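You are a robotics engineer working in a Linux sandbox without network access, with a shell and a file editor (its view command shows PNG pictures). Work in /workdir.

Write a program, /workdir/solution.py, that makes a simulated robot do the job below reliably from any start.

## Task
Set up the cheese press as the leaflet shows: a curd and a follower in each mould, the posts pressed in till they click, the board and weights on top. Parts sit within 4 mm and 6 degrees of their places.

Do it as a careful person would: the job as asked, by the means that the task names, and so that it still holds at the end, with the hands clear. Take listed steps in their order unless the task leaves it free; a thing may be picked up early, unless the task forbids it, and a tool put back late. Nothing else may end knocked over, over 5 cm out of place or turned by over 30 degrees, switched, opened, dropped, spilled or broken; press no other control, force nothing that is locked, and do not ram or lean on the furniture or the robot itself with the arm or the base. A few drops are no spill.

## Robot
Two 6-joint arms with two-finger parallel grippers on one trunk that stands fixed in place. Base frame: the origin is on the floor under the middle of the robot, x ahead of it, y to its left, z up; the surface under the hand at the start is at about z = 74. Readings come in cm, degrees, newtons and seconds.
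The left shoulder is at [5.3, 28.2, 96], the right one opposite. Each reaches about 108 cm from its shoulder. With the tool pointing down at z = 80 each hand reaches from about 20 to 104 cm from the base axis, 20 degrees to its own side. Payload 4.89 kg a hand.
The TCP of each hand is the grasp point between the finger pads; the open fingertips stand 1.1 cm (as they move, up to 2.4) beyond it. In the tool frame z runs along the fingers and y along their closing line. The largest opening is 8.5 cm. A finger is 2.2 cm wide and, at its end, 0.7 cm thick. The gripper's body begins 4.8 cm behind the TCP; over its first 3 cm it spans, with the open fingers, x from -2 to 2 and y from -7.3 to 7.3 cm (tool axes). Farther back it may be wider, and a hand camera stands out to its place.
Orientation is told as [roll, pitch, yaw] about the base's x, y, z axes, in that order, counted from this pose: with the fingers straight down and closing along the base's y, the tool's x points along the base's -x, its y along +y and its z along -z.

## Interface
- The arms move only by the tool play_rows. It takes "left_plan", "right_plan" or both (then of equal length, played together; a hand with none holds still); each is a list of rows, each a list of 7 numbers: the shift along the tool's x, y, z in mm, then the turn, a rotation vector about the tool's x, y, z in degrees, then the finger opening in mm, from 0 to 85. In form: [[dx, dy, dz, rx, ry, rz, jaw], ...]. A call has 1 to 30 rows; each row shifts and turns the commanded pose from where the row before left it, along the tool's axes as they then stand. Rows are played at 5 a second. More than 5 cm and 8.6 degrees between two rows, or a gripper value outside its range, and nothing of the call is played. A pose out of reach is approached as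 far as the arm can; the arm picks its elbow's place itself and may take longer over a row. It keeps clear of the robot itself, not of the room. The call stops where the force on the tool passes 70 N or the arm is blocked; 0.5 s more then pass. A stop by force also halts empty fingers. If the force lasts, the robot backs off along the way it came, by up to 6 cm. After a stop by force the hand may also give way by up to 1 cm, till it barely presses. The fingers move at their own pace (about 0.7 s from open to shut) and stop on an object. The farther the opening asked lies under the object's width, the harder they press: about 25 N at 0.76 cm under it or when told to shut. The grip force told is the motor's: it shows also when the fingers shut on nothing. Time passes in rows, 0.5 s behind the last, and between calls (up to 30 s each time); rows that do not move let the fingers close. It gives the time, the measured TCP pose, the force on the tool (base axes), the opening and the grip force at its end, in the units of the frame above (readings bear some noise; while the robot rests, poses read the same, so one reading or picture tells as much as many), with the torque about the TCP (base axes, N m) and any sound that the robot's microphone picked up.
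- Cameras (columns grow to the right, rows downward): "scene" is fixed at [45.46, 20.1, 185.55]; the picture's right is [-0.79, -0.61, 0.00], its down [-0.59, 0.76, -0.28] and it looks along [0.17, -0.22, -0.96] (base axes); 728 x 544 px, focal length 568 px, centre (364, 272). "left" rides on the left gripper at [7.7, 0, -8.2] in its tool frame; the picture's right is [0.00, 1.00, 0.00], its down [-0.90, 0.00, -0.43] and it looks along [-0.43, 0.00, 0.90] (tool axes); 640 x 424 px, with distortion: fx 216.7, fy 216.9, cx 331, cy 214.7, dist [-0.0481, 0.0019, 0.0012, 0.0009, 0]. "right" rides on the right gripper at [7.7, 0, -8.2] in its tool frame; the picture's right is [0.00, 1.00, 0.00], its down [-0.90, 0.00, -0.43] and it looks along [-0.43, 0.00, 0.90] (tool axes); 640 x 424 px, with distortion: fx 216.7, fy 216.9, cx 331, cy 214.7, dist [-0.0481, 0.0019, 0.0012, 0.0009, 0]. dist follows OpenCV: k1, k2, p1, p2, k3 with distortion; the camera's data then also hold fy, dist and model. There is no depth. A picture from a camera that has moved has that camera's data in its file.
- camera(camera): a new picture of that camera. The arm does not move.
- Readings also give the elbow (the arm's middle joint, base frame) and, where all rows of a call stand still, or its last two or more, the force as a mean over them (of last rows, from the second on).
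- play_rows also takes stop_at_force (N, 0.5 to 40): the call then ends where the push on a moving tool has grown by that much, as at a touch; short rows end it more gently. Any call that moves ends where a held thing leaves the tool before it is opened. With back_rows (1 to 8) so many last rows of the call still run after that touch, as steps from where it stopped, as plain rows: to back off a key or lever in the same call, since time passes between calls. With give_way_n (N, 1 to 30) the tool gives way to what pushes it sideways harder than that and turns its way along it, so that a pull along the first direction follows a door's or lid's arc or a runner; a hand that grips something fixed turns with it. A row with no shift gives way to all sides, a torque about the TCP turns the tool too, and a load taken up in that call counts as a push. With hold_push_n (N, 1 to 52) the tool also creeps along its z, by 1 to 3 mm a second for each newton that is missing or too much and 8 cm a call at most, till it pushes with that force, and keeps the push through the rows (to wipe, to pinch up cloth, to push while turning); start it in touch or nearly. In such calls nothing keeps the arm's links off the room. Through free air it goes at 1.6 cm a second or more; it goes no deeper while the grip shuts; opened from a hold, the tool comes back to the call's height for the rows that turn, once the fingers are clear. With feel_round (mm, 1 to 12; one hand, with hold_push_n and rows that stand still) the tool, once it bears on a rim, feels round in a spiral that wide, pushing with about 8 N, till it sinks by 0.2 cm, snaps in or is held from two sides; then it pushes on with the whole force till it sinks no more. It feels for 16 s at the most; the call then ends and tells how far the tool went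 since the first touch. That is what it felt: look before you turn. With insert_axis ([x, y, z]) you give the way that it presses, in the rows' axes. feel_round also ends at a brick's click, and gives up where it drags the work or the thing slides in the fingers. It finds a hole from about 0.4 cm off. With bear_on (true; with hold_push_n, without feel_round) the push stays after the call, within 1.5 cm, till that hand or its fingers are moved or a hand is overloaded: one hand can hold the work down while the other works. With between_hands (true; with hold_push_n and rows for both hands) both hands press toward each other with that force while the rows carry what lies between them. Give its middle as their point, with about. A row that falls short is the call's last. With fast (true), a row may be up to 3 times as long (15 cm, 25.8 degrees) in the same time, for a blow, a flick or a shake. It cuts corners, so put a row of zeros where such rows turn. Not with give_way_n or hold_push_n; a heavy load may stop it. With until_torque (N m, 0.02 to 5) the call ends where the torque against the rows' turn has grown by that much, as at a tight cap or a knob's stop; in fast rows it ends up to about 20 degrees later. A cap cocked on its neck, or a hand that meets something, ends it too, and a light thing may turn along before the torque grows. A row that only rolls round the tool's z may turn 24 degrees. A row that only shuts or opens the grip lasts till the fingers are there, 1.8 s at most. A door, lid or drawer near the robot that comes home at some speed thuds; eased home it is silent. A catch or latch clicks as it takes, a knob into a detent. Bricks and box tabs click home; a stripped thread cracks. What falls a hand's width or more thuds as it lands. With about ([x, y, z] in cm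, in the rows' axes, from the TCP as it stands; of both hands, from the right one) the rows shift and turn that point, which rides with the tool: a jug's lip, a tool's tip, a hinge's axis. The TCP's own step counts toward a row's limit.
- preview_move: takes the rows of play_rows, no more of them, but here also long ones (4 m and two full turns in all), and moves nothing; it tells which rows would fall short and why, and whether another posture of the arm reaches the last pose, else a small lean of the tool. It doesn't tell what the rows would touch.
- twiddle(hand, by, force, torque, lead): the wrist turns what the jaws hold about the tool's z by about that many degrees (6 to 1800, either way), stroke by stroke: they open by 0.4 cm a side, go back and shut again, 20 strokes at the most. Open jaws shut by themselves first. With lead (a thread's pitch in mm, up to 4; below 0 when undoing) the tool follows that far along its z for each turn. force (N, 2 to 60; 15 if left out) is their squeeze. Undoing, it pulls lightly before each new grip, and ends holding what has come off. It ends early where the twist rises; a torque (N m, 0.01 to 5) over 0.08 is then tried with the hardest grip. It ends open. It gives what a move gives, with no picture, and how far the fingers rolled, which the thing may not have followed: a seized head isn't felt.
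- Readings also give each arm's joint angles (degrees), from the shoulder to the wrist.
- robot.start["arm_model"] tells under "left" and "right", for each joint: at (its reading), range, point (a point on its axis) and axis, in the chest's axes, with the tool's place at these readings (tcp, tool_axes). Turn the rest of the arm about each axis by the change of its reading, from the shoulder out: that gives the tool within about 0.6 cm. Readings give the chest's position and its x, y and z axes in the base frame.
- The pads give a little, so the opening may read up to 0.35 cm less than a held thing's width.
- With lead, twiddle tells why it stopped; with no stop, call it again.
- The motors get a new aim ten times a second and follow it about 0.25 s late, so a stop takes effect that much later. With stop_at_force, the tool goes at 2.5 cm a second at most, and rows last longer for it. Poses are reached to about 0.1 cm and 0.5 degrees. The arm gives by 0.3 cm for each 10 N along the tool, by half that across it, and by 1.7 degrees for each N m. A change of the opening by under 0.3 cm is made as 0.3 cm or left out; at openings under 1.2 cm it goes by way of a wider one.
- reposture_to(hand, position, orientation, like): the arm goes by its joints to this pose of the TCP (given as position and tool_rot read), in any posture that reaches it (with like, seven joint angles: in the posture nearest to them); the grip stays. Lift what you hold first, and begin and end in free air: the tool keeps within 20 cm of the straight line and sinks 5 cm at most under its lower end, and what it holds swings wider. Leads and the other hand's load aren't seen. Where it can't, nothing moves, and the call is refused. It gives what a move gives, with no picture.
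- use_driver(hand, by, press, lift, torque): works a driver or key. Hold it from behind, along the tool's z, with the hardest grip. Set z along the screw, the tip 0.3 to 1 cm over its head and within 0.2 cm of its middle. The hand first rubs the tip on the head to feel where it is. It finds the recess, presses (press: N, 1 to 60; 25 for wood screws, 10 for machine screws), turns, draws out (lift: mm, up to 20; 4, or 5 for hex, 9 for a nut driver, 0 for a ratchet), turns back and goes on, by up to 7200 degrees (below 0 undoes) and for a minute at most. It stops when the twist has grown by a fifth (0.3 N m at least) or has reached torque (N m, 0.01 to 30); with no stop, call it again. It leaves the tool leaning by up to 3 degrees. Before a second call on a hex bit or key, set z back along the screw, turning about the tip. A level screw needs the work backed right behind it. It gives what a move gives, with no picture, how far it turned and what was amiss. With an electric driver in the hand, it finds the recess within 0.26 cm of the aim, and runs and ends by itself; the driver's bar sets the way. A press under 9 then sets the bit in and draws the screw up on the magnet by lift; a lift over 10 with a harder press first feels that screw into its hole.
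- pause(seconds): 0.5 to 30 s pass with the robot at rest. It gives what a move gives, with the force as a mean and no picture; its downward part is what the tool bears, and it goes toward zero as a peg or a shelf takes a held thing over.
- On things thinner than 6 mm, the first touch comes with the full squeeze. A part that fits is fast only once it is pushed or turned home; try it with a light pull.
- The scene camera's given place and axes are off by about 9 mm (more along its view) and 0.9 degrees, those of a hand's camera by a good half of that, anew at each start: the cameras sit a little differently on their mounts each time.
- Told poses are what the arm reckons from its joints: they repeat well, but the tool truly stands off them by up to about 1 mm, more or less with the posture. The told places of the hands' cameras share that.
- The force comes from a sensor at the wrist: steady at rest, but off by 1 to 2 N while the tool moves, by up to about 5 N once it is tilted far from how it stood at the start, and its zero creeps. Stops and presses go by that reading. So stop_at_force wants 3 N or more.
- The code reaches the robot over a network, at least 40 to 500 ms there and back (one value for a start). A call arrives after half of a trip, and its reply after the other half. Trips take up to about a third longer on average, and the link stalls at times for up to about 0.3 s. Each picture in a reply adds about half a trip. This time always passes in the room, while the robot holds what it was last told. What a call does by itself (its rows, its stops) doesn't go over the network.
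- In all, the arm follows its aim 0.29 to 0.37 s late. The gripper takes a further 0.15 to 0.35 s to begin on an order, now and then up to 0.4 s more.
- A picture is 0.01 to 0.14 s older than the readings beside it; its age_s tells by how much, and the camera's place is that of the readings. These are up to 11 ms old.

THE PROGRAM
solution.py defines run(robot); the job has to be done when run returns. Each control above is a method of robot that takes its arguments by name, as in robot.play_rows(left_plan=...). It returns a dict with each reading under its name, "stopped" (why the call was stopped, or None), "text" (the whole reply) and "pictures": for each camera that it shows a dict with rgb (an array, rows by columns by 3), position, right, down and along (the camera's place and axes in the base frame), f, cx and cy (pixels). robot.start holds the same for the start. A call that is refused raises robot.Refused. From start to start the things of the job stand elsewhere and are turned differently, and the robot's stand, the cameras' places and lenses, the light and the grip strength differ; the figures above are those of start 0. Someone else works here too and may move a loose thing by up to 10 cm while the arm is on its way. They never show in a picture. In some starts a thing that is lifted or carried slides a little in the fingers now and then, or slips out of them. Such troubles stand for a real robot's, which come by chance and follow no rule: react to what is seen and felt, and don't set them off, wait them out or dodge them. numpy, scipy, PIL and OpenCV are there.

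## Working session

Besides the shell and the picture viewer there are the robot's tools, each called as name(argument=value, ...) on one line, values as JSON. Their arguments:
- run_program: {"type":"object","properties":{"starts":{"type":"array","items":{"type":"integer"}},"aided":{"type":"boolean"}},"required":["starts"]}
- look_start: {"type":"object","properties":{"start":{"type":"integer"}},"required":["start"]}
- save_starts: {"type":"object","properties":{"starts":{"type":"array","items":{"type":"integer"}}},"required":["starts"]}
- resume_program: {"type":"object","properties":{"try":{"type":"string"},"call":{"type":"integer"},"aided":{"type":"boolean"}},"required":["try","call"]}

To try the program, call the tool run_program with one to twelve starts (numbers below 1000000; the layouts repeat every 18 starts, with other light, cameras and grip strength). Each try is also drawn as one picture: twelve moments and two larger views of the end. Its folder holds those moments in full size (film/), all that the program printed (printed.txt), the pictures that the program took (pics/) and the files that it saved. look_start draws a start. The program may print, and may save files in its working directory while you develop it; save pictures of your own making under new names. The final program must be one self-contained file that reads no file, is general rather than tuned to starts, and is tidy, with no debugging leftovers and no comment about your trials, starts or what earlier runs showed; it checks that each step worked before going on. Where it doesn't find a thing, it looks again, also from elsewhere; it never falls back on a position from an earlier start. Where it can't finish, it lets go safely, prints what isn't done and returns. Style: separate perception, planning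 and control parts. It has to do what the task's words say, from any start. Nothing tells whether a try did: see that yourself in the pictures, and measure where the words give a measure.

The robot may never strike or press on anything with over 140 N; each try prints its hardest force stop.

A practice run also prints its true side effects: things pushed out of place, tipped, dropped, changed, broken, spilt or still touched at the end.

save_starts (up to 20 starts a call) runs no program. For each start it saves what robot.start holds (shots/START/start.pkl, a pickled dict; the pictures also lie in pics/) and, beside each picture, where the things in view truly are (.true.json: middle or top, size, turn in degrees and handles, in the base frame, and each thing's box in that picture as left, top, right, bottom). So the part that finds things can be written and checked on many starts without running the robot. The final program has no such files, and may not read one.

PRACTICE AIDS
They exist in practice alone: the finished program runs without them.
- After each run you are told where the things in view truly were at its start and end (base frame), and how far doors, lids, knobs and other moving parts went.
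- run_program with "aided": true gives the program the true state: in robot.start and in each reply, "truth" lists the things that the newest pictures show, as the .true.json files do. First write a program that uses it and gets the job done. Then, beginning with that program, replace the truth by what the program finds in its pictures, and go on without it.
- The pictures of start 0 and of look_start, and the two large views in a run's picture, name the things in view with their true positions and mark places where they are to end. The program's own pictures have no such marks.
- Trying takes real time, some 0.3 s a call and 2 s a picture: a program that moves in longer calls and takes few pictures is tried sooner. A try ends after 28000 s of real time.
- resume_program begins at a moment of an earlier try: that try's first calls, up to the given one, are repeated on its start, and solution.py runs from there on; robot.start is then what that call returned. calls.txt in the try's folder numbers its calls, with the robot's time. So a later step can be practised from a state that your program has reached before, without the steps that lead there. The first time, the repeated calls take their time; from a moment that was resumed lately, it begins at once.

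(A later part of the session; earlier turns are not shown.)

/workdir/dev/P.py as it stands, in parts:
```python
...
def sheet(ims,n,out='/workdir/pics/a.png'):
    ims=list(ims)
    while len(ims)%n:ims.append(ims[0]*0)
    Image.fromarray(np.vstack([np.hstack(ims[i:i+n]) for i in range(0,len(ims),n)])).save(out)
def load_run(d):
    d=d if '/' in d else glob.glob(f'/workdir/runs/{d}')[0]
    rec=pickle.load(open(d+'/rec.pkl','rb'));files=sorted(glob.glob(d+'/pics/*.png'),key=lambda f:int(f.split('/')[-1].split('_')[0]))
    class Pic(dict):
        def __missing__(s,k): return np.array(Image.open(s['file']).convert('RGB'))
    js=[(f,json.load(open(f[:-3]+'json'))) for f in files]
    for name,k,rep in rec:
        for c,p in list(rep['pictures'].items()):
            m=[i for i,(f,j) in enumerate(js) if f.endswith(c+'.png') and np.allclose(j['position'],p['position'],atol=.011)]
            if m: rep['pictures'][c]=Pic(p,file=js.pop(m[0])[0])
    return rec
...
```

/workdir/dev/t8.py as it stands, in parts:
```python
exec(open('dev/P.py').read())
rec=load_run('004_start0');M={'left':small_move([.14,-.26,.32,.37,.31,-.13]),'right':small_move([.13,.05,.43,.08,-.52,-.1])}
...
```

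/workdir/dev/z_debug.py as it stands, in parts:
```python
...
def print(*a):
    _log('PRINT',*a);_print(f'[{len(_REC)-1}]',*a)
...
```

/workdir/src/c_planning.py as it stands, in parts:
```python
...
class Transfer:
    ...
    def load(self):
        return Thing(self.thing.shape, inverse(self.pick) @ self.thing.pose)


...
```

run_program(starts=[1,2,3,4,5,6,7,8], aided=true)

```text
start 1: the program ran to its end; ended at 64 s after 29 calls; force stops 0; side effects: none; picture: runs/005_start1/film.png
truly, at the start (base frame, cm): cheese press base middle [73.4, -2.4, 75.8], turned 84.0 degrees; drip pan middle [93.8, -23.3, 75.0], turned -174.0 degrees; cheese mould middle [53.8, -3.0, 77.3], turned -128.0 degrees; curd round middle [53.3, -11.8, 76.8], turned 84.0 degrees; follower middle [56.1, -33.6, 76.9], turned -43.0 degrees; cheese mould middle [70.1, -25.7, 77.3], turned -69.0 degrees; curd round middle [59.1, -46.3, 76.0], turned 154.0 degrees; follower middle [77.4, -37.0, 76.9], turned -143.0 degrees; pressing board middle [71.2, 34.1, 76.4], turned -94.0 degrees; iron weight middle [55.8, 47.5, 75.3], turned 37.0 degrees; iron weight middle [53.1, 30.2, 75.3], turned 40.0 degrees; iron weight middle [58.1, 11.4, 75.3], turned -79.0 degrees; press post middle [83.6, 44.0, 83.1], turned -88.0 degrees; press post middle [83.8, 39.0, 83.1], turned -88.0 degrees; press post middle [83.9, 34.0, 83.1], turned -88.0 degrees; press post middle [84.1, 29.0, 83.1], turned -88.0 degrees
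truly, at the end (base frame, cm): cheese press base middle [73.4, -2.4, 75.8], turned 84.0 degrees; drip pan middle [97.5, -19.1, 75.0], turned -173.0 degrees; cheese mould middle [53.8, -3.0, 77.3], turned -128.0 degrees; curd round middle [53.3, -11.8, 76.8], turned 84.0 degrees; follower middle [56.1, -33.6, 76.9], turned -43.0 degrees; cheese mould middle [70.1, -25.7, 77.3], turned -69.0 degrees; curd round middle [59.1, -46.3, 76.0], turned 154.0 degrees; follower middle [77.4, -37.0, 76.9], turned -143.0 degrees; pressing board middle [71.2, 34.1, 76.4], turned -94.0 degrees; iron weight middle [55.8, 47.5, 75.3], turned 37.0 degrees; iron weight middle [53.1, 30.2, 75.3], turned 40.0 degrees; iron weight middle [58.1, 11.4, 75.3], turned -79.0 degrees; press post middle [83.6, 44.0, 83.1], turned -88.0 degrees; press post middle [83.8, 39.0, 83.1], turned -88.0 degrees; press post middle [83.9, 34.0, 83.1], turned -88.0 degrees; press post middle [84.1, 29.0, 83.1], turned -88.0 degrees
[26] Traceback (most recent call last):
  File "solution.py", line 1452, in run
    try:_run(r)
        ~~~~^^^
  File "solution.py", line 1398, in run
    Job(robot).build()
    ~~~~~~~~~~~~~~~~^^
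  File "solution.py", line 1388, in build
    hand, plan = self.pick(seat)
                 ~~~~~~~~~^^^^^^
  File "solution.py", line 1312, in pick
    moved = self.observe(hand, thing)
  File "solution.py", line 1302, in observe
    raise Trouble(f"the {thing.shape.name} is not where it was seen")
<run_path>.Trouble: the drip pan is not where it was seen

calls 30 pics 15 cpu 8 snaps 0

start 2: the program ran to its end; ended at 75 s after 29 calls; force stops 0; side effects: none; picture: runs/005_start2/film.png
truly, at the start (base frame, cm): cheese press base middle [66.5, -10.0, 75.8], turned -87.0 degrees; drip pan middle [70.5, -35.7, 75.0], turned 112.0 degrees; cheese mould middle [56.7, -33.0, 77.3], turned -84.0 degrees; curd round middle [46.4, -9.3, 76.0], turned -121.0 degrees; follower middle [52.2, -43.2, 76.9], turned 178.0 degrees; cheese mould middle [57.5, -53.0, 77.3], turned -123.0 degrees; curd round middle [49.3, -17.5, 76.0], turned 125.0 degrees; follower middle [75.1, -54.6, 76.9], turned 37.0 degrees; pressing board middle [56.5, 20.3, 76.4], turned -93.0 degrees; iron weight middle [43.7, 25.6, 75.3], turned 152.0 degrees; iron weight middle [39.3, 4.2, 75.3], turned -93.0 degrees; iron weight middle [44.0, 16.5, 75.3], turned -73.0 degrees; press post middle [72.7, 23.1, 83.1], turned -101.0 degrees; press post middle [71.8, 18.1, 83.1], turned -101.0 degrees; press post middle [70.8, 13.2, 83.1], turned -101.0 degrees; press post middle [69.9, 8.3, 83.1], turned -101.0 degrees
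truly, at the end (base frame, cm): cheese press base middle [66.5, -10.0, 75.8], turned -87.0 degrees; drip pan middle [70.0, -42.6, 75.0], turned 113.0 degrees; cheese mould middle [56.7, -33.0, 77.3], turned -84.0 degrees; curd round middle [46.4, -9.3, 76.0], turned -121.0 degrees; follower middle [52.2, -43.2, 76.9], turned 178.0 degrees; cheese mould middle [57.5, -53.0, 77.3], turned -123.0 degrees; curd round middle [49.3, -17.5, 76.0], turned 125.0 degrees; follower middle [75.1, -54.6, 76.9], turned 37.0 degrees; pressing board middle [56.5, 20.3, 76.4], turned -93.0 degrees; iron weight middle [43.7, 25.6, 75.3], turned 152.0 degrees; iron weight middle [39.3, 4.2, 75.3], turned -93.0 degrees; iron weight middle [44.0, 16.5, 75.3], turned -73.0 degrees; press post middle [72.7, 23.1, 83.1], turned -101.0 degrees; press post middle [71.8, 18.1, 83.1], turned -101.0 degrees; press post middle [70.8, 13.2, 83.1], turned -101.0 degrees; press post middle [69.9, 8.3, 83.1], turned -101.0 degrees
[26] Traceback (most recent call last):
  File "solution.py", line 1452, in run
    try:_run(r)
        ~~~~^^^
  File "solution.py", line 1398, in run
    Job(robot).build()
    ~~~~~~~~~~~~~~~~^^
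  File "solution.py", line 1388, in build
    hand, plan = self.pick(seat)
                 ~~~~~~~~~^^^^^^
  File "solution.py", line 1312, in pick
    moved = self.observe(hand, thing)
  File "solution.py", line 1302, in observe
    raise Trouble(f"the {thing.shape.name} is not where it was seen")
<run_path>.Trouble: the drip pan is not where it was seen

calls 30 pics 15 cpu 8 snaps 0

start 3: the program ran to its end; ended at 167 s after 90 calls; force stops 0; side effects: cp curd1 is still touched; picture: runs/005_start3/film.png
truly, at the start (base frame, cm): cheese press base middle [69.1, -4.5, 75.8], turned -90.0 degrees; drip pan middle [81.7, -42.0, 75.0], turned 85.0 degrees; cheese mould middle [78.2, -25.1, 77.3], turned -92.0 degrees; curd round middle [67.9, -52.8, 76.0], turned 148.0 degrees; follower middle [55.1, -52.1, 76.9], turned -111.0 degrees; cheese mould middle [67.5, -23.9, 77.3], turned -51.0 degrees; curd round middle [48.7, -33.7, 76.4], turned -41.0 degrees; follower middle [49.6, -41.8, 76.9], turned 105.0 degrees; pressing board middle [63.5, 22.0, 76.4], turned -90.0 degrees; iron weight middle [52.1, 4.7, 75.3], turned 120.0 degrees; iron weight middle [54.8, 39.0, 75.3], turned 78.0 degrees; iron weight middle [49.4, -7.8, 75.3], turned 59.0 degrees; press post middle [75.2, 28.8, 83.1], turned -75.0 degrees; press post middle [76.4, 24.0, 83.1], turned -75.0 degrees; press post middle [77.7, 19.2, 83.1], turned -75.0 degrees; press post middle [79.0, 14.3, 83.1], turned -75.0 degrees
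truly, at the end (base frame, cm): cheese press base middle [69.1, -4.5, 75.8], turned -90.0 degrees; drip pan middle [66.8, -4.6, 78.0], turned -90.0 degrees; cheese mould middle [69.1, -0.7, 80.7], turned -62.0 degrees; curd round middle [67.9, -52.8, 76.0], turned 148.0 degrees; follower middle [55.1, -52.1, 76.9], turned -111.0 degrees; cheese mould middle [69.2, -8.5, 80.7], turned -51.0 degrees; curd round middle [48.7, -33.8, 76.4], turned -43.0 degrees; follower middle [49.6, -41.8, 76.9], turned 105.0 degrees; pressing board middle [63.5, 22.0, 76.4], turned -90.0 degrees; iron weight middle [52.1, 4.7, 75.3], turned 120.0 degrees; iron weight middle [54.8, 39.0, 75.3], turned 78.0 degrees; iron weight middle [49.4, -7.8, 75.3], turned 59.0 degrees; press post middle [75.2, 28.8, 83.1], turned -75.0 degrees; press post middle [76.4, 24.0, 83.1], turned -75.0 degrees; press post middle [77.7, 19.2, 83.1], turned -75.0 degrees; press post middle [79.0, 14.3, 83.1], turned -75.0 degrees
[87] Traceback (most recent call last):
  File "solution.py", line 1452, in run
    try:_run(r)
        ~~~~^^^
  File "solution.py", line 1398, in run
    Job(robot).build()
    ~~~~~~~~~~~~~~~~^^
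  File "solution.py", line 1388, in build
    hand, plan = self.pick(seat)
                 ~~~~~~~~~^^^^^^
  File "solution.py", line 1328, in pick
    raise Trouble(f"the fingers missed the {thing.shape.name}")
<run_path>.Trouble: the fingers missed the curd

calls 91 pics 31 cpu 11 snaps 0

start 4: the program ran to its end; ended at 267 s after 166 calls; force stops 0; side effects: cp curd0 is still touched; picture: runs/005_start4/film.png
truly, at the start (base frame, cm): cheese press base middle [65.3, 2.2, 75.8], turned -176.0 degrees; drip pan middle [89.1, -36.4, 75.0], turned 4.0 degrees; cheese mould middle [87.9, -1.4, 77.3], turned 97.0 degrees; curd round middle [76.8, -13.8, 76.0], turned 25.0 degrees; follower middle [67.9, -35.8, 76.9], turned -172.0 degrees; cheese mould middle [77.0, -50.1, 77.3], turned -169.0 degrees; curd round middle [70.1, -24.4, 76.0], turned 178.0 degrees; follower middle [57.7, -37.0, 76.9], turned -27.0 degrees; pressing board middle [68.5, 27.0, 76.4], turned -90.0 degrees; iron weight middle [56.3, 38.6, 75.3], turned -109.0 degrees; iron weight middle [53.7, 20.7, 75.3], turned -136.0 degrees; iron weight middle [83.3, 8.4, 75.3], turned 85.0 degrees; press post middle [80.7, 32.6, 83.1], turned -75.0 degrees; press post middle [82.0, 27.8, 83.1], turned -75.0 degrees; press post middle [83.3, 22.9, 83.1], turned -75.0 degrees; press post middle [84.6, 18.1, 83.1], turned -75.0 degrees
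truly, at the end (base frame, cm): cheese press base middle [65.3, 2.2, 75.8], turned -176.0 degrees; drip pan middle [65.2, 4.5, 78.0], turned -177.0 degrees; cheese mould middle [61.4, 1.9, 80.7], turned 99.0 degrees; curd round middle [68.0, -15.6, 76.0], turned 15.0 degrees; follower middle [67.9, -35.8, 76.9], turned -172.0 degrees; cheese mould middle [69.0, 2.4, 80.7], turned -164.0 degrees; curd round middle [70.1, -24.4, 76.0], turned 178.0 degrees; follower middle [57.7, -37.0, 76.9], turned -27.0 degrees; pressing board middle [68.5, 27.0, 76.4], turned -90.0 degrees; iron weight middle [56.3, 38.6, 75.3], turned -109.0 degrees; iron weight middle [53.7, 20.7, 75.3], turned -136.0 degrees; iron weight middle [83.3, 8.4, 75.3], turned 85.0 degrees; press post middle [80.7, 32.6, 83.1], turned -75.0 degrees; press post middle [82.0, 27.8, 83.1], turned -75.0 degrees; press post middle [83.3, 22.9, 83.1], turned -75.0 degrees; press post middle [84.6, 18.1, 83.1], turned -75.0 degrees
[163] Traceback (most recent call last):
  File "solution.py", line 1452, in run
    try:_run(r)
        ~~~~^^^
  File "solution.py", line 1398, in run
    Job(robot).build()
    ~~~~~~~~~~~~~~~~^^
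  File "solution.py", line 1388, in build
    hand, plan = self.pick(seat)
                 ~~~~~~~~~^^^^^^
  File "solution.py", line 1328, in pick
    raise Trouble(f"the fingers missed the {thing.shape.name}")
<run_path>.Trouble: the fingers missed the curd

calls 167 pics 33 cpu 12 snaps 0

start 5: the program ran to its end; ended at 291 s after 187 calls; force stops 0; side effects: cp curd1 is still touched; picture: runs/005_start5/film.png
truly, at the start (base frame, cm): cheese press base middle [73.3, 7.5, 75.8], turned 171.0 degrees; drip pan middle [94.4, -28.6, 75.0], turned 38.0 degrees; cheese mould middle [54.4, 3.9, 77.3], turned -56.0 degrees; curd round middle [51.1, -12.1, 76.5], turned -10.0 degrees; follower middle [81.6, -11.6, 76.9], turned 55.0 degrees; cheese mould middle [67.4, -26.7, 77.3], turned 66.0 degrees; curd round middle [67.9, -9.6, 76.0], turned -39.0 degrees; follower middle [68.1, -50.0, 76.9], turned 65.0 degrees; pressing board middle [68.9, 34.7, 76.4], turned -93.0 degrees; iron weight middle [93.5, 40.1, 75.3], turned -163.0 degrees; iron weight middle [52.7, 14.2, 75.3], turned -26.0 degrees; iron weight middle [57.0, 25.4, 75.3], turned 92.0 degrees; press post middle [81.4, 43.8, 83.1], turned -92.0 degrees; press post middle [81.2, 38.8, 83.1], turned -92.0 degrees; press post middle [81.1, 33.8, 83.1], turned -92.0 degrees; press post middle [80.9, 28.9, 83.1], turned -92.0 degrees
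truly, at the end (base frame, cm): cheese press base middle [73.3, 7.5, 75.8], turned 171.0 degrees; drip pan middle [73.8, 9.7, 78.0], turned 171.0 degrees; cheese mould middle [77.2, 6.7, 80.7], turned -51.0 degrees; curd round middle [51.1, -12.1, 76.5], turned -10.0 degrees; follower middle [81.6, -11.6, 76.9], turned 55.0 degrees; cheese mould middle [69.7, 8.0, 80.7], turned 86.0 degrees; curd round middle [67.9, -9.5, 76.0], turned -40.0 degrees; follower middle [68.1, -50.0, 76.9], turned 65.0 degrees; pressing board middle [68.9, 34.7, 76.4], turned -93.0 degrees; iron weight middle [93.5, 40.1, 75.3], turned -163.0 degrees; iron weight middle [52.7, 14.2, 75.3], turned -26.0 degrees; iron weight middle [57.0, 25.4, 75.3], turned 92.0 degrees; press post middle [81.4, 43.8, 83.1], turned -92.0 degrees; press post middle [81.2, 38.8, 83.1], turned -92.0 degrees; press post middle [81.1, 33.8, 83.1], turned -92.0 degrees; press post middle [80.9, 28.9, 83.1], turned -92.0 degrees
[184] Traceback (most recent call last):
  File "solution.py", line 1452, in run
    try:_run(r)
        ~~~~^^^
  File "solution.py", line 1398, in run
    Job(robot).build()
    ~~~~~~~~~~~~~~~~^^
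  File "solution.py", line 1388, in build
    hand, plan = self.pick(seat)
                 ~~~~~~~~~^^^^^^
  File "solution.py", line 1328, in pick
    raise Trouble(f"the fingers missed the {thing.shape.name}")
<run_path>.Trouble: the fingers missed the curd

calls 188 pics 32 cpu 11 snaps 0

start 6: the program ran to its end; ended at 196 s after 117 calls; force stops 0; side effects: cp curd0 is still touched; picture: runs/005_start6/film.png
truly, at the start (base frame, cm): cheese press base middle [81.2, 3.9, 75.8], turned -96.0 degrees; drip pan middle [98.6, -21.2, 75.0], turned -82.0 degrees; cheese mould middle [95.4, -5.2, 77.3], turned 92.0 degrees; curd round middle [68.0, -28.2, 76.0], turned 165.0 degrees; follower middle [81.2, -39.4, 76.9], turned 165.0 degrees; cheese mould middle [85.6, -24.7, 77.3], turned 65.0 degrees; curd round middle [71.8, -36.7, 76.0], turned 84.0 degrees; follower middle [90.9, -36.7, 76.9], turned -175.0 degrees; pressing board middle [79.6, 41.4, 76.4], turned -90.0 degrees; iron weight middle [65.2, 28.2, 75.3], turned -4.0 degrees; iron weight middle [64.9, 0.2, 75.3], turned -21.0 degrees; iron weight middle [66.0, 18.9, 75.3], turned 151.0 degrees; press post middle [93.2, 42.9, 83.1], turned -86.0 degrees; press post middle [93.5, 37.9, 83.1], turned -86.0 degrees; press post middle [93.9, 32.9, 83.1], turned -86.0 degrees; press post middle [94.2, 28.0, 83.1], turned -86.0 degrees
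truly, at the end (base frame, cm): cheese press base middle [81.2, 3.9, 75.8], turned -96.0 degrees; drip pan middle [79.0, 4.0, 78.0], turned -96.0 degrees; cheese mould middle [81.0, -0.1, 80.7], turned 130.0 degrees; curd round middle [68.0, -28.2, 76.0], turned 164.0 degrees; follower middle [81.2, -39.4, 76.9], turned 165.0 degrees; cheese mould middle [81.6, 7.5, 80.7], turned 92.0 degrees; curd round middle [71.8, -36.7, 76.0], turned 84.0 degrees; follower middle [90.9, -36.7, 76.9], turned -175.0 degrees; pressing board middle [79.6, 41.4, 76.4], turned -90.0 degrees; iron weight middle [65.2, 28.2, 75.3], turned -4.0 degrees; iron weight middle [64.9, 0.2, 75.3], turned -21.0 degrees; iron weight middle [66.0, 18.9, 75.3], turned 151.0 degrees; press post middle [93.2, 42.9, 83.1], turned -86.0 degrees; press post middle [93.5, 37.9, 83.1], turned -86.0 degrees; press post middle [93.9, 32.9, 83.1], turned -86.0 degrees; press post middle [94.2, 28.0, 83.1], turned -86.0 degrees
[114] Traceback (most recent call last):
  File "solution.py", line 1452, in run
    try:_run(r)
        ~~~~^^^
  File "solution.py", line 1398, in run
    Job(robot).build()
    ~~~~~~~~~~~~~~~~^^
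  File "solution.py", line 1388, in build
    hand, plan = self.pick(seat)
                 ~~~~~~~~~^^^^^^
  File "solution.py", line 1328, in pick
    raise Trouble(f"the fingers missed the {thing.shape.name}")
<run_path>.Trouble: the fingers missed the curd

calls 118 pics 32 cpu 11 snaps 0

start 7: the program ran to its end; ended at 182 s after 99 calls; force stops 0; side effects: cp curd1 is still touched; picture: runs/005_start7/film.png
truly, at the start (base frame, cm): cheese press base middle [64.4, -0.1, 75.8], turned 174.0 degrees; drip pan middle [72.5, -27.8, 75.0], turned -76.0 degrees; cheese mould middle [56.5, -20.0, 77.3], turned -22.0 degrees; curd round middle [44.2, -27.4, 76.8], turned 95.0 degrees; follower middle [50.6, -44.6, 76.9], turned -108.0 degrees; cheese mould middle [67.1, -43.6, 77.3], turned -18.0 degrees; curd round middle [44.4, -9.4, 76.0], turned -142.0 degrees; follower middle [58.8, -30.1, 76.9], turned -172.0 degrees; pressing board middle [63.5, 22.0, 76.4], turned -87.0 degrees; iron weight middle [44.4, 45.9, 75.3], turned -99.0 degrees; iron weight middle [44.0, 36.4, 75.3], turned 94.0 degrees; iron weight middle [46.7, 21.2, 75.3], turned 132.0 degrees; press post middle [76.0, 30.0, 83.1], turned -91.0 degrees; press post middle [76.0, 25.0, 83.1], turned -91.0 degrees; press post middle [75.9, 20.0, 83.1], turned -91.0 degrees; press post middle [75.8, 15.0, 83.1], turned -91.0 degrees
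truly, at the end (base frame, cm): cheese press base middle [66.9, -5.8, 75.8], turned 170.0 degrees; drip pan middle [67.2, -3.5, 78.0], turned 169.0 degrees; cheese mould middle [70.6, -6.5, 80.7], turned -16.0 degrees; curd round middle [44.2, -27.4, 76.8], turned 95.0 degrees; follower middle [50.6, -44.6, 76.9], turned -108.0 degrees; cheese mould middle [63.0, -5.1, 80.7], turned -13.0 degrees; curd round middle [44.4, -9.4, 76.0], turned -142.0 degrees; follower middle [58.8, -30.1, 76.9], turned -172.0 degrees; pressing board middle [63.5, 22.0, 76.4], turned -87.0 degrees; iron weight middle [44.4, 45.9, 75.3], turned -99.0 degrees; iron weight middle [44.0, 36.4, 75.3], turned 94.0 degrees; iron weight middle [46.7, 21.2, 75.3], turned 132.0 degrees; press post middle [76.0, 30.0, 83.1], turned -91.0 degrees; press post middle [76.0, 25.0, 83.1], turned -91.0 degrees; press post middle [75.9, 20.0, 83.1], turned -91.0 degrees; press post middle [75.8, 15.0, 83.1], turned -91.0 degrees
[96] Traceback (most recent call last):
  File "solution.py", line 1452, in run
    try:_run(r)
        ~~~~^^^
  File "solution.py", line 1398, in run
    Job(robot).build()
    ~~~~~~~~~~~~~~~~^^
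  File "solution.py", line 1388, in build
    hand, plan = self.pick(seat)
                 ~~~~~~~~~^^^^^^
  File "solution.py", line 1328, in pick
    raise Trouble(f"the fingers missed the {thing.shape.name}")
<run_path>.Trouble: the fingers missed the curd

calls 100 pics 35 cpu 13 snaps 0

start 8: the program ran to its end; ended at 161 s after 87 calls; force stops 0; side effects: cp curd0 is still touched; picture: runs/005_start8/film.png
truly, at the start (base frame, cm): cheese press base middle [68.8, -6.2, 75.8], turned 69.0 degrees; drip pan middle [86.1, -32.3, 75.0], turned -77.0 degrees; cheese mould middle [67.8, -26.3, 77.3], turned -65.0 degrees; curd round middle [49.3, -19.7, 76.8], turned 42.0 degrees; follower middle [59.2, -45.0, 76.9], turned 4.0 degrees; cheese mould middle [69.9, -37.9, 77.3], turned -124.0 degrees; curd round middle [64.1, -54.9, 76.0], turned -137.0 degrees; follower middle [51.3, -40.3, 76.9], turned -88.0 degrees; pressing board middle [60.9, 24.8, 76.4], turned -90.0 degrees; iron weight middle [49.3, 14.3, 75.3], turned -110.0 degrees; iron weight middle [61.8, 46.4, 75.3], turned 28.0 degrees; iron weight middle [52.0, -8.9, 75.3], turned 139.0 degrees; press post middle [80.0, 32.1, 83.1], turned -108.0 degrees; press post middle [78.4, 27.3, 83.1], turned -108.0 degrees; press post middle [76.9, 22.6, 83.1], turned -108.0 degrees; press post middle [75.3, 17.8, 83.1], turned -108.0 degrees
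truly, at the end (base frame, cm): cheese press base middle [68.8, -6.2, 75.8], turned 69.0 degrees; drip pan middle [70.9, -7.1, 78.0], turned 69.0 degrees; cheese mould middle [70.1, -2.7, 80.7], turned -54.0 degrees; curd round middle [49.3, -19.7, 76.8], turned 42.0 degrees; follower middle [59.2, -45.0, 76.9], turned 4.0 degrees; cheese mould middle [67.3, -9.9, 80.7], turned -101.0 degrees; curd round middle [64.1, -54.9, 76.0], turned -137.0 degrees; follower middle [51.3, -40.3, 76.9], turned -88.0 degrees; pressing board middle [60.9, 24.8, 76.4], turned -90.0 degrees; iron weight middle [49.3, 14.3, 75.3], turned -110.0 degrees; iron weight middle [61.8, 46.4, 75.3], turned 28.0 degrees; iron weight middle [52.0, -8.9, 75.3], turned 139.0 degrees; press post middle [80.0, 32.1, 83.1], turned -108.0 degrees; press post middle [78.4, 27.3, 83.1], turned -108.0 degrees; press post middle [76.9, 22.6, 83.1], turned -108.0 degrees; press post middle [75.3, 17.8, 83.1], turned -108.0 degrees
[84] Traceback (most recent call last):
  File "solution.py", line 1452, in run
    try:_run(r)
        ~~~~^^^
  File "solution.py", line 1398, in run
    Job(robot).build()
    ~~~~~~~~~~~~~~~~^^
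  File "solution.py", line 1388, in build
    hand, plan = self.pick(seat)
                 ~~~~~~~~~^^^^^^
  File "solution.py", line 1328, in pick
    raise Trouble(f"the fingers missed the {thing.shape.name}")
<run_path>.Trouble: the fingers missed the curd

calls 88 pics 32 cpu 12 snaps 0
```

```bash
cd /workdir; cat > lg <<'E'
#!/bin/bash
# lg RUN from to [grep -v pattern]
sed 's/  */ /g; s/\[ /[/g; s/ \]/]/g; s/stopped in row \([0-9]*\) ([a-z]* hand): the force on the tool changed.*asked[^h]*/force/; s/\/follow//; s/, /,/g' /workdir/runs/$1/log.txt | awk -F'[][]' -v a=$2 -v b=$3 '$2>=a && $2<=b' | grep -v "fit < locate\|${4:-XXXX}" | cut -c1-${W:-170}
E
chmod +x lg; for s in 3 4 5 6 7 8; do ./lg 005_start$s 0 999 | grep "pick/open_to" | tail -1; done; ./lg 004_start0 100 140 | grep "pick/open_to"; for s in 1 2 3 4 5 6 7 8; do ./lg 005_start$s 0 40 | grep fit_mount | head -2 | cut -c1-165; done;  for s in 1 2; do grep "^\[26\]" runs/005_start$s/log.txt | grep -v PRINT| cut -c1-250; done; ./lg 005_start4 48 75 "base m"
```

```text
[87] l build/pick/open_to 2 t 166.6 [48.25,-33.85,78.55] [9.0,-8.9,-34.7] F [1.0,0.3,1.4] w 4.44 2.7 
[163] r build/pick/open_to 2 t 265.9 [68.07,-15.59,78.23] [-0.2,0.0,19.3] F [-0.1,-0.3,0.3] w 4.44 2.0 
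[184] r build/pick/open_to 2 t 291.2 [67.97,-9.52,78.28] [-0.1,0.0,13.3] F [-0.5,-0.1,0.7] w 4.44 2.4 
[114] r build/pick/open_to 2 t 195.8 [67.94,-28.19,78.44] [0.0,-10.2,13.2] F [-0.6,-0.9,0.7] w 4.2 5.8 
[96] r build/pick/open_to 2 t 181.4 [44.43,-9.41,78.23] [0.1,0.1,18.2] F [-0.3,0.3,1.7] w 4.44 3.1 
[84] r build/pick/open_to 2 t 160.6 [49.28,-19.72,79.06] [-0.3,-0.7,19.4] F [-1.0,-0.8,1.5] w 4.32 3.7 
[108] r build/pick/open_to 2 t 188.2 [50.98,-20.37,78.73] [0.3,-14.1,0.4] F [-0.1,-0.1,1.6] w 4.47 2.3 
[132] r build/pick/open_to 2 t 222.2 [55.89,-30.55,79.23] [-0.4,2.2,5.5] F [0.7,0.3,0.5] w 4.47 2.9 
[13] fit_mount < calibrate [-0.16 -0.4 0.42] [0.23 0.12 -0.53] agree [1. 1. 0.98 1. 1.] base m0.00 at [73.39 -2.51 75.8] h84.7 t0.0 ERR [-0.01 -0.11 0.] tilt 0 dyaw 
[24] fit_mount < calibrate [-0.31 -0.46 1.15] [-0.04 -0.42 -0.23] agree [1. 1. 1. 1. 1.] base m0.00 at [73.42 -2.38 75.8] h84.6 t0.0 ERR [0.02 0.02 0.] tilt 0 dyaw 0
[13] fit_mount < calibrate [0.17 0.1 1.01] [-0. 0.21 -0.75] agree [1. 1. 1. 0.99 1.] base m0.00 at [66.49 -10.11 75.8] h93.2 t0.0 ERR [-0.01 -0.11 0.] tilt 0 dyaw -1
[24] fit_mount < calibrate [-0.06 -0.05 0.23] [-0.04 -0.24 -0.64] agree [1. 0.81 1. 1. 1.] base m0.00 at [66.44 -10.08 75.8] h93.0 t0.0 ERR [-0.06 -0.08 0.] tilt 0 d
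[13] fit_mount < calibrate [-0.31 -0.39 0.49] [0.08 -0.05 -0.22] agree [1. 1. 1. 1. 1.] base m0.00 at [69.06 -4.56 75.8] h90.0 t0.0 ERR [-0.04 -0.06 0.] tilt 0 dyaw 
[24] fit_mount < calibrate [-0.3 -0.01 1.6] [-0.23 -0.62 -0.39] agree [0.77 0.77 0.77 0.99 0.8] base m0.00 at [69.15 -4.58 75.8] h90.0 t0.0 ERR [0.05 -0.08 0.] tilt 
[13] fit_mount < calibrate [-0.04 0.04 -0.61] [-0.55 -0.34 0.06] agree [1. 1. 1. 1. 1.] base m0.00 at [65.29 2.22 75.8] h3.9 t0.0 ERR [-0.01 0.02 0.] tilt 0 dyaw 179
[24] fit_mount < calibrate [-0.58 -0.04 0.78] [-0.03 0.06 0.09] agree [1. 1. 0.99 1. 1.] base m0.00 at [65.39 2.2 75.8] h3.9 t0.0 ERR [0.09 -0. 0.] tilt 0 dyaw 179.9
[13] fit_mount < calibrate [-0.24 -0.13 1.06] [-0.01 -0.56 -0.15] agree [1. 1. 0.99 1. 1.] base m0.00 at [73.31 7.44 75.8] h170.3 t0.0 ERR [0.01 -0.06 -0.] tilt 0 dy
[24] fit_mount < calibrate [-0.33 -0.02 -1.06] [-0.15 -0.44 0.21] agree [1. 0.99 0.98 1. 0.99] base m0.00 at [73.36 7.56 75.8] h170.5 t0.0 ERR [0.06 0.06 0.] tilt 0 
[13] fit_mount < calibrate [0.24 0.29 0.55] [-0.03 -0.58 -0.15] agree [1. 1. 1. 1. 1.] base m0.00 at [81.26 3.78 75.8] h83.9 t0.0 ERR [0.06 -0.12 0.] tilt 0 dyaw 179
[24] fit_mount < calibrate [0.43 -0.32 0.2] [-0.58 0.01 -0.16] agree [1. 0.95 1. 1. 0.99] base m0.00 at [81.26 3.96 75.8] h84.1 t0.0 ERR [0.06 0.06 0.] tilt 0 dyaw -
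[13] fit_mount < calibrate [-0.31 0.44 -0.14] [0.24 0.29 -0.42] agree [1. 0.46 0.4 0.06 0.44] base m0.00 at [64.41 -0.16 75.8] h173.9 t0.0 ERR [-2.49 5.64 -0.] tilt 
[24] fit_mount < calibrate [0.48 -0.26 1.05] [-0.1 0.34 0.68] agree [0.66 0.58 0.49 0.82 0.56] base m0.00 at [66.95 -5.78 75.8] h169.6 t0.0 ERR [0.05 0.02 0.] tilt 0
[13] fit_mount < calibrate [0.07 -0.17 -0.7] [0.35 0.54 -0.17] agree [1. 1. 0.99 1. 1.] base m0.00 at [68.79 -6.16 75.8] h69.2 t0.0 ERR [-0.01 0.04 0.] tilt 0 dyaw 0
[24] fit_mount < calibrate [0.36 0.02 0.34] [-0.4 -0.3 -0.5] agree [1. 0.87 1. 1. 1.] base m0.00 at [68.85 -6.29 75.8] h69.0 t0.0 ERR [0.05 -0.09 0.] tilt 0 dyaw 0.0
[26] fit < locate drip pan m0.07 at [ 93.68 -23.05  75.  ] h-174.5 t0.0 ERR [-3.82 -3.95  0.  ] tilt 0 dyaw -1.5
[26] fit < locate drip pan m0.11 at [ 93.5  -22.87  74.94] h-178.4 t3.9 ERR [-4.   -3.77 -0.06] tilt 0 dyaw -5.4
[26] search < locate drip pan: 
[26] locate < observe None
[26] fit < locate drip pan m0.08 at [ 70.46 -35.48  75.  ] h112.1 t0.0 ERR [0.46 7.12 0.  ] tilt 0 dyaw -0.9
[26] fit < locate drip pan m0.08 at [ 70.4  -35.42  74.92] h112.2 t2.0 ERR [ 0.4   7.18 -0.08] tilt 0 dyaw -0.8
[26] search < locate drip pan: 
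[26] locate < observe None
[48] r build/pick/feel_to 9 t 101.6 [77.08,-50.16,80.08] [0.5,-0.1,14.3] F [-0.2,-0.2,0.3] w 7.8 0.0 
[49] locate < observe mould m0.96 at [77.07 -50.16 77.3] h-2.5 t0.0 ERR [0.07 -0.06 0.] tilt 0
[50] r settle_at/move_to 2 t 103.0 [77.07,-50.13,80.08] [-0.2,-0.1,12.3] F [-0.1,0.0,0.1] w 7.8 0.1 
[51] r build/pick/open_to 2 t 105.1 [77.07,-50.13,80.09] [-0.2,-0.1,12.3] F [-0.2,0.2,0.2] w 5.88 42.7 
[52] r pick/move_to 7 t 107.2 [77.07,-50.11,82.12] [-0.2,-0.1,12.3] F [-0.4,0.3,-0.8] w 5.88 42.8 
[53] r put/travel 22 t 112.4 [69.3,2.44,87.42] [0.0,-0.2,16.8] F [-0.4,0.4,-0.2] w 5.88 42.3 
[54] locate_held < aim mould m0.91 at [69.29 2.42 84.61] h2.0 t0.2 ERR [0.09 -0.08 0.01] tilt 0 shift [-0.03 0.05 -0.] rot [0. -0.17 -0.]
[54] fit < aim drip pan m0.86 at [65.42 4.46 78.] h-176.4 t0.0 ERR [0.12 -0.04 -0.3] tilt 2 dyaw -0.4
[55] r put/move_to 2 t 113.8 [69.36,2.39,87.42] [-0.4,0.2,16.8] F [-0.6,0.4,-0.2] w 5.88 42.1 
[56] r put/move_to 4 t 115.3 [69.43,2.47,85.63] [-0.4,0.2,16.8] F [-0.2,0.2,0.1] w 5.88 42.4 
[57] locate_held < aim mould m0.92 at [69.44 2.44 82.88] h2.0 t0.2 ERR [0.14 -0.06 0.08] tilt 0 shift [0. 0.01 -0.] rot [-0.1 -0.03 -0.]
[57] fit < aim drip pan m0.87 at [65.44 4.47 78.] h-176.5 t0.0 ERR [0.14 -0.03 -0.3] tilt 2 dyaw -0.5
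[58] r settle_at/move_to 2 t 116.7 [69.48,2.35,85.66] [-0.4,0.2,16.8] F [-0.2,0.1,-0.2] w 5.88 42.4 
[59] r settle_at/move_to 2 t 117.8 [69.38,2.4,85.5] [-0.4,0.2,16.8] F [-0.2,-0.4,-0.3] w 5.88 42.2 
[60] r settle_at/move_to 2 t 118.9 [69.45,2.47,85.59] [-0.4,0.2,16.8] F [-0.4,-0.2,-0.4] w 5.88 42.5 
[61] r settle_at/move_to 2 t 120.0 [69.39,2.39,85.6] [-0.4,0.2,16.8] F [-0.1,0.0,-0.6] w 5.88 42.7 
[62] r put/sink_to/feel_to 9 t 122.3 [69.42,2.41,84.09] [-0.4,0.2,16.8] F [0.1,0.0,1.2] w 5.88 42.6 STOP forcehe commanded pose now l
[63] r put/sink_to/feel_to 4 t 123.5 [69.41,2.42,84.09] [-0.4,0.2,16.8] F [-0.4,0.3,1.5] w 5.88 42.9 STOP forcehe commanded pose now l
[64] r put/move_to 4 t 125.0 [69.47,2.33,85.59] [-0.4,0.2,16.8] F [0.0,0.2,-0.7] w 5.88 42.7 
[65] r put/move_to 2 t 126.2 [69.39,2.4,85.57] [0.0,-0.2,16.8] F [-0.3,0.3,-0.3] w 5.88 42.4 
[66] r put/move_to 2 t 127.3 [69.38,2.4,85.56] [-0.4,0.2,17.3] F [-0.4,0.2,-0.5] w 5.88 42.6 
[67] locate_held < aim mould m0.93 at [69.36 2.34 82.76] h2.5 t0.2 ERR [0.06 -0.06 0.06] tilt 0 shift [0. -0. -0.] rot [0.01 -0.02 -0.]
[67] fit < aim drip pan m0.85 at [65.44 4.44 78.] h-176.5 t0.0 ERR [0.14 -0.06 -0.3] tilt 2 dyaw -0.5
[68] r settle_at/move_to 2 t 128.7 [69.48,2.32,85.52] [-0.4,0.2,17.3] F [-0.5,-0.1,-0.8] w 5.88 42.0 
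[69] r settle_at/move_to 2 t 129.8 [69.44,2.47,85.61] [-0.4,0.2,17.3] F [-0.5,0.1,-0.4] w 5.88 42.6 
[70] r settle_at/move_to 2 t 130.9 [69.39,2.38,85.62] [-0.4,0.2,17.3] F [-0.1,0.6,-0.1] w 5.88 42.9 
[71] r put/sink_to/feel_to 9 t 133.2 [69.42,2.39,84.07] [-0.4,0.2,17.3] F [-0.3,0.2,1.3] w 5.88 42.7 STOP forcehe commanded pose now l
[72] r put/sink_to/feel_to 3 t 134.4 [69.41,2.39,84.07] [-0.4,0.2,17.3] F [-0.6,0.0,1.3] w 5.88 42.9 STOP forcehe commanded pose now l
[73] r put/move_to 4 t 136.0 [69.45,2.31,85.54] [-0.4,0.2,17.3] F [0.1,0.1,-0.9] w 5.88 42.5 
[74] r settle_at/move_to 2 t 137.1 [69.52,2.41,85.61] [-0.4,0.2,17.3] F [-0.3,-0.2,-0.8] w 5.88 42.8 
[75] r settle_at/move_to 2 t 138.2 [69.59,2.35,85.6] [-0.4,0.2,17.3] F [-0.4,0.0,-0.6] w 5.88 42.7 
```

```bash
cd /workdir; cat > dev/pic.py <<'E'
exec(open('dev/P.py').read())
ims=[]
for a in sys.argv[1:]:
    if 'start' in a: rec=load_run(a);run=a;continue
    p=list(rec[int(a)][2]['pictures'].values())[0];im=cv2.resize(p['rgb'],(640,424));cv2.putText(im,run+' '+a,(5,20),0,.6,(255,0,255),2);ims.append(im)
sheet(ims,min(3,len(ims)) if len(ims)!=4 else 2)
E
python dev/pic.py 005_start1 26 005_start2 26
```

```text
(no output)
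```

View /workdir/pics/a.png

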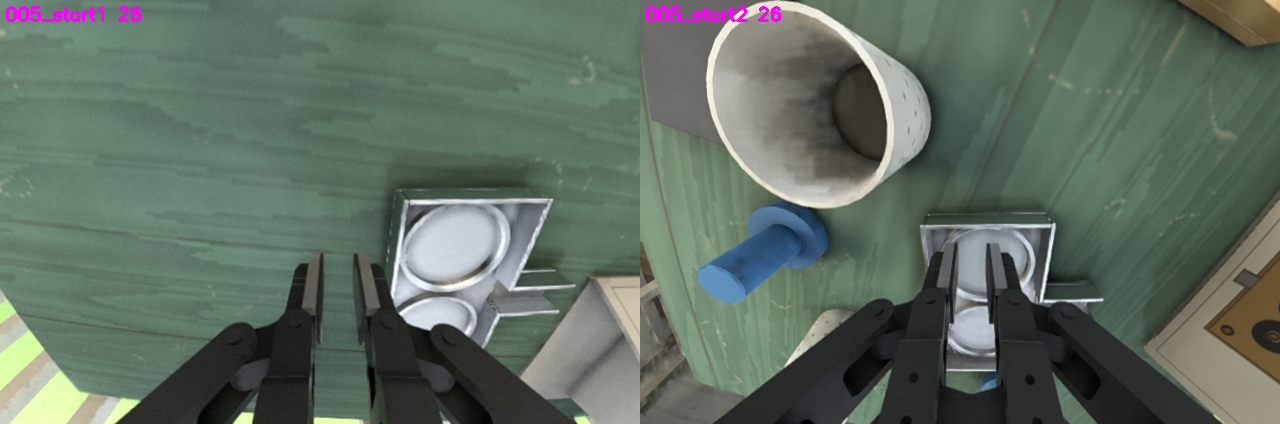

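```bash
cd /workdir; ./lg 005_start4 30 44 "choose"; ./lg 005_start5 33 47 "choose\|move_to"; ./lg 005_start5 48 190 | grep "sink_to\|fit < put" | awk 'NR<4||NR>28' | cut -c1-110;  ./lg 005_start6 30 110 | grep "sink_to\|fit < put\|held.*pan" | cut -c1-130; python - <<'E'
import pickle
for s in (3,6,8):
    rec=pickle.load(open(f'runs/005_start{s}/rec.pkl','rb'));last={};o=[]
    for n,k,r in rec:
        if n=='play_rows':
            d='left' if 'left_plan' in k else 'right';a=k[d+'_plan'][-1][6]/10
            if last.get(d)!=a:o.append(f"{d[0]}{a:.2f}>{r[d+'_gripper_width']}")
            last[d]=a
    print(s,*o)
E
```

```text
[30] r build/pick/open_to 2 t 69.7 [88.74,-30.13,77.25] [0.0,-0.2,4.1] F [-1.2,0.1,2.6] w 0.28 38.7 
[31] r pick/move_to 7 t 71.8 [88.76,-30.04,79.16] [0.1,-0.1,4.1] F [-0.5,0.3,-1.9] w 0.28 38.6 
[32] r put/travel 28 t 78.2 [65.59,-2.08,82.87] [0.4,-0.3,-176.1] F [0.5,-0.3,-1.1] w 0.28 38.5 
[33] locate_held < aim drip pan m0.94 at [65.2 4.21 80.45] h-176.0 t1.3 ERR [0.1 -0.09 -0.05] tilt 1 dyaw 0.0 shift [-0.04 0.07 0.06] rot [-0.8 -0.04 -0.16]
[33] fit < aim base m1.00 at [65.39 2.17 75.8] h-176.1 t0.0 ERR [0.09 -0.03 -0.] tilt 0 dyaw -0.1
[33] fit < aim base m1.00 at [65.39 2.17 75.8] h-176.1 t0.0 ERR [0.09 -0.03 -0.] tilt 0 dyaw -0.1
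[34] r put/move_to 2 t 79.6 [65.75,-1.9,82.83] [-1.1,-0.4,-176.0] F [0.1,0.1,-1.4] w 0.28 38.2 
[35] r put/move_to 4 t 81.2 [65.7,-1.79,81.31] [-0.7,-0.1,-176.5] F [-0.1,0.6,-0.8] w 0.28 38.6 
[36] locate_held < aim drip pan m0.99 at [65.34 4.51 79.05] h-176.2 t0.5 ERR [0.04 -0.09 -0.05] tilt 0 dyaw -0.2 shift [0. 0.01 0.01] rot [-0.12 0.08 -0.1]
[36] fit < aim base m0.99 at [65.41 2.15 75.8] h-176.0 t0.0 ERR [0.11 -0.05 -0.] tilt 0 dyaw 0.0
[36] fit < aim base m0.99 at [65.41 2.15 75.8] h-176.0 t0.0 ERR [0.11 -0.05 -0.] tilt 0 dyaw 0.0
[37] r settle_at/move_to 2 t 82.5 [65.77,-1.85,81.38] [-0.6,-0.1,-176.5] F [-0.5,0.8,-0.9] w 0.28 38.4 
[38] r settle_at/move_to 2 t 83.7 [65.71,-1.94,81.44] [-0.6,-0.1,-176.5] F [-0.5,0.7,-0.9] w 0.28 38.1 
[39] r settle_at/move_to 2 t 84.8 [65.69,-1.82,81.31] [-0.6,-0.1,-176.5] F [-0.4,0.4,-0.9] w 0.28 38.3 
[40] r settle_at/move_to 2 t 85.9 [65.7,-1.83,81.36] [-0.6,-0.1,-176.5] F [-0.5,0.1,-0.9] w 0.28 38.2 
[41] r put/sink_to/feel_to 5 t 87.8 [65.72,-1.85,80.51] [-0.7,0.6,-176.4] F [-0.5,0.3,-0.1] w 0.28 38.1 STOP forcehe commanded pose now l
[42] r build/put/open_to 2 t 89.3 [65.75,-1.85,80.55] [-0.7,0.0,-176.4] F [-0.4,0.5,-0.1] w 1.28 0.0 
[43] r put/travel 4 t 90.9 [65.69,-1.86,83.92] [-0.7,0.0,-176.4] F [0.3,0.1,-0.7] w 1.28 0.1 
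[44] fit < put drip pan m0.65 at [65.19 4.49 78.] h-176.5 t0.0 ERR [-0.11 -0.01 -0.3] tilt 2 dyaw -0.5
[33] locate_held < aim drip pan m0.88 at [73.7 9.74 80.49] h170.3 t0.6 ERR [-0. 0.04 -0.01] tilt 1 dyaw 0.3 shift [0.08 0.1 0.06] rot [-0.81 -0.1 0.38]
[33] fit < aim base m0.98 at [73.37 7.54 75.8] h170.5 t0.0 ERR [0.07 0.04 0.] tilt 0 dyaw -0.5
[33] fit < aim base m0.98 at [73.37 7.54 75.8] h170.5 t0.0 ERR [0.07 0.04 0.] tilt 0 dyaw -0.5
[36] locate_held < aim drip pan m0.97 at [73.66 9.96 79.12] h170.9 t0.0 ERR [0.06 0.06 0.02] tilt 0 dyaw -0.1 shift [0.01 0.03 0.01] rot [-0.1 0.14 -0.16]
[36] fit < aim base m0.98 at [73.35 7.54 75.8] h170.5 t0.0 ERR [0.05 0.04 0.] tilt 0 dyaw -0.5
[36] fit < aim base m0.98 at [73.35 7.54 75.8] h170.5 t0.0 ERR [0.05 0.04 0.] tilt 0 dyaw -0.5
[41] r put/sink_to/feel_to 5 t 84.3 [72.65,3.62,80.36] [-1.7,0.2,170.7] F [-0.2,-0.2,2.2] w 0.32 38.2 STOP forcehe commanded pose now l
[42] r build/put/open_to 2 t 85.8 [72.65,3.64,80.28] [-0.6,0.3,170.6] F [0.7,0.2,1.0] w 1.28 0.0 
[43] r put/travel 4 t 87.3 [72.62,3.63,83.92] [-0.6,0.3,170.6] F [0.4,0.0,-0.2] w 1.28 0.0 
[44] fit < put drip pan m0.61 at [73.78 9.92 78.] h170.7 t0.0 ERR [0.08 0.02 -0.5] tilt 4 dyaw -0.3
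[45] r park/travel 27 t 93.8 [32.04,-63.05,105.97] [0.2,0.2,-0.2] F [0.2,0.0,0.5] w 1.28 0.0 
[46] l pick/travel 18 t 98.2 [54.2,4.52,84.24] [0.1,0.3,-16.5] F [-0.1,0.0,-0.1] w 7.83 0.2 
[47] locate < observe mould m0.55 at [54.47 3.9 77.15] h1.4 t2.7 ERR [0.07 0. -0.15] tilt 0
[47] plan_transfer < pick left cost 0.2 lean 3 0 yaw -15 -9 grip 6.0
[60] l put/sink_to/feel_to 9 t 117.7 [77.29,6.93,84.06] [-0.3,0.6,-10.9] F [-0.1,-0.2,0.3] w 6.0 42.5 STOP for
[61] l put/sink_to/feel_to 3 t 118.9 [77.29,6.92,84.05] [-0.3,0.7,-10.8] F [-0.6,-0.3,0.9] w 6.0 42.6 STOP for
[67] l put/sink_to/feel_to 8 t 125.9 [77.26,6.9,84.03] [0.0,0.2,-10.9] F [-0.2,-0.3,0.5] w 6.0 42.4 STOP force
[139] l put/sink_to/feel_to 9 t 223.6 [77.03,6.96,83.98] [0.0,0.3,-10.9] F [-0.2,-0.7,0.7] w 6.0 43.2 STOP for
[140] l put/sink_to/feel_to 3 t 224.7 [77.02,6.97,83.98] [0.0,0.3,-10.9] F [0.1,-0.4,0.8] w 6.0 42.4 STOP forc
[143] l put/sink_to/feel_to 9 t 229.4 [76.93,6.76,84.15] [-0.4,0.0,-10.9] F [0.2,0.1,-0.1] w 6.0 42.9 STOP for
[144] l put/sink_to/feel_to 4 t 230.6 [76.94,6.78,84.13] [-0.4,0.0,-10.9] F [0.2,0.6,-0.5] w 6.0 42.6 STOP for
[148] l put/sink_to/feel_to 8 t 236.3 [77.15,6.56,84.24] [0.0,0.3,-10.9] F [-0.3,-0.4,0.3] w 6.0 42.7 STOP for
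[149] l put/sink_to/feel_to 4 t 237.4 [77.15,6.55,84.24] [0.0,0.3,-10.9] F [-0.4,-0.9,0.5] w 6.0 42.5 STOP for
[153] l put/sink_to/feel_to 9 t 243.2 [77.29,6.66,84.23] [0.0,0.3,-10.9] F [0.0,-0.6,-0.4] w 6.0 42.5 STOP for
[154] l put/sink_to/feel_to 4 t 244.9 [77.29,6.69,83.52] [0.0,0.3,-10.9] F [-0.5,-0.6,0.4] w 6.0 42.8 STOP for
[157] fit < put mould m0.45 at [77.22 6.88 80.7] h168.4 t0.0 ERR [0.02 0.18 0.] tilt 0
[174] r put/sink_to/feel_to 9 t 279.1 [69.82,8.06,83.49] [0.0,-0.2,17.5] F [-0.2,0.0,0.2] w 5.97 42.7 STOP for
[177] fit < put mould m0.94 at [69.79 8.14 80.7] h169.0 t0.0 ERR [0.09 0.14 0.] tilt 0
[33] locate_held < aim drip pan m0.83 at [78.8 4.26 79.64] h-96.5 t6.3 ERR [-0.2 0.06 -0.86] tilt 0 dyaw -0.5 shift [0.59 -0.06 0.
[36] locate_held < aim drip pan m0.88 at [78.94 4.21 79.1] h-96.0 t0.2 ERR [-0.06 0.01 -0.8] tilt 6 dyaw 0.0 shift [-0.01 -0.02 -0
[41] r put/sink_to/feel_to 5 t 86.4 [74.54,4.59,79.86] [0.2,-16.3,-5.4] F [-0.2,-0.9,-1.9] w 2.8 42.5 
[44] fit < put drip pan m0.55 at [79.28 4.21 78.] h-95.8 t0.0 ERR [0.18 0.01 -0.3] tilt 3 dyaw 0.2
[58] r put/sink_to/feel_to 8 t 113.5 [81.63,7.59,84.2] [0.0,-10.0,21.3] F [-0.5,0.0,0.1] w 5.96 42.5 STOP forcehe commanded pose n
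[59] r put/sink_to/feel_to 3 t 114.7 [81.62,7.59,84.2] [0.0,-10.0,21.2] F [0.1,-0.7,0.5] w 5.96 43.1 STOP forcehe commanded pose n
[65] r put/sink_to/feel_to 8 t 122.0 [81.62,7.5,84.2] [0.0,-10.0,21.3] F [0.0,-0.1,-0.3] w 5.96 42.1 STOP forcehe commanded pose n
[66] r put/sink_to/feel_to 3 t 123.3 [81.62,7.5,84.19] [-0.1,-10.1,21.2] F [-0.2,-0.5,0.8] w 5.96 42.4 STOP forcehe commanded pose
[69] r put/sink_to/feel_to 9 t 128.3 [81.69,7.47,84.19] [-0.2,-10.1,21.2] F [-0.2,-0.4,-0.2] w 5.96 42.2 STOP forcehe commanded po
[70] r put/sink_to/feel_to 3 t 129.5 [81.69,7.48,84.18] [-0.2,-10.2,21.2] F [0.1,-0.6,0.0] w 5.96 42.3 STOP forcehe commanded pose
[73] r put/sink_to/feel_to 9 t 134.7 [81.64,7.67,84.19] [-0.3,-10.3,20.8] F [0.0,-0.6,0.1] w 5.96 42.4 STOP forcehe commanded pose
[74] r put/sink_to/feel_to 3 t 135.9 [81.66,7.68,84.2] [-0.3,-10.1,20.8] F [-0.3,-1.0,0.9] w 5.96 42.4 STOP forcehe commanded pose
[77] r put/sink_to/feel_to 8 t 140.8 [81.54,7.63,84.19] [-0.1,-9.7,21.3] F [0.0,-0.6,0.4] w 5.96 42.4 STOP forcehe commanded pose 
[78] r put/sink_to/feel_to 3 t 142.0 [81.54,7.63,84.19] [-0.1,-9.8,21.3] F [0.3,-0.3,0.9] w 5.96 42.3 STOP forcehe commanded pose 
[81] r put/sink_to/feel_to 8 t 147.0 [81.49,7.53,84.18] [-0.1,-9.7,21.3] F [0.2,-0.1,-0.2] w 5.96 42.3 STOP forcehe commanded pose
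[82] r put/sink_to/feel_to 3 t 148.3 [81.49,7.54,84.18] [-0.1,-9.7,21.3] F [0.3,-0.3,0.7] w 5.96 42.3 STOP forcehe commanded pose 
[85] r put/sink_to/feel_to 8 t 153.5 [81.53,7.42,83.7] [0.0,-9.6,21.3] F [0.5,0.4,3.9] w 5.96 42.8 
[88] fit < put mould m0.98 at [81.72 7.54 80.7] h-97.7 t0.0 ERR [0.12 0.04 0.] tilt 0
[103] r put/sink_to/feel_to 8 t 180.3 [80.92,-0.18,83.76] [-0.2,-20.0,56.2] F [0.4,-0.2,3.7] w 5.92 42.5 
[106] fit < put mould m0.97 at [81.08 0.06 80.7] h-94.7 t0.0 ERR [0.08 0.16 0.] tilt 0
3 l8.50>8.52 r8.50>8.52 r1.60>1.63 r0.00>0.29 r1.30>1.27 r7.80>7.8 r0.00>6.0 r6.90>6.89 r7.80>7.87 r0.00>5.93 r6.90>6.91 l7.50>7.51 l4.35>4.44
6 l8.50>8.53 r8.50>8.53 r5.00>5.04 r0.00>2.8 r3.80>3.84 r7.80>7.84 r0.00>5.96 r6.90>6.92 r7.80>7.84 r0.00>5.92 r6.90>6.87 r7.50>7.48 r4.35>4.2
8 l8.50>8.53 r8.50>8.53 r1.60>1.59 r0.00>0.28 r1.30>1.28 r7.80>7.8 r0.00>5.84 r6.90>6.96 r7.80>7.84 r0.00>6.0 r6.90>6.96 r7.50>7.56 r4.35>4.32
```

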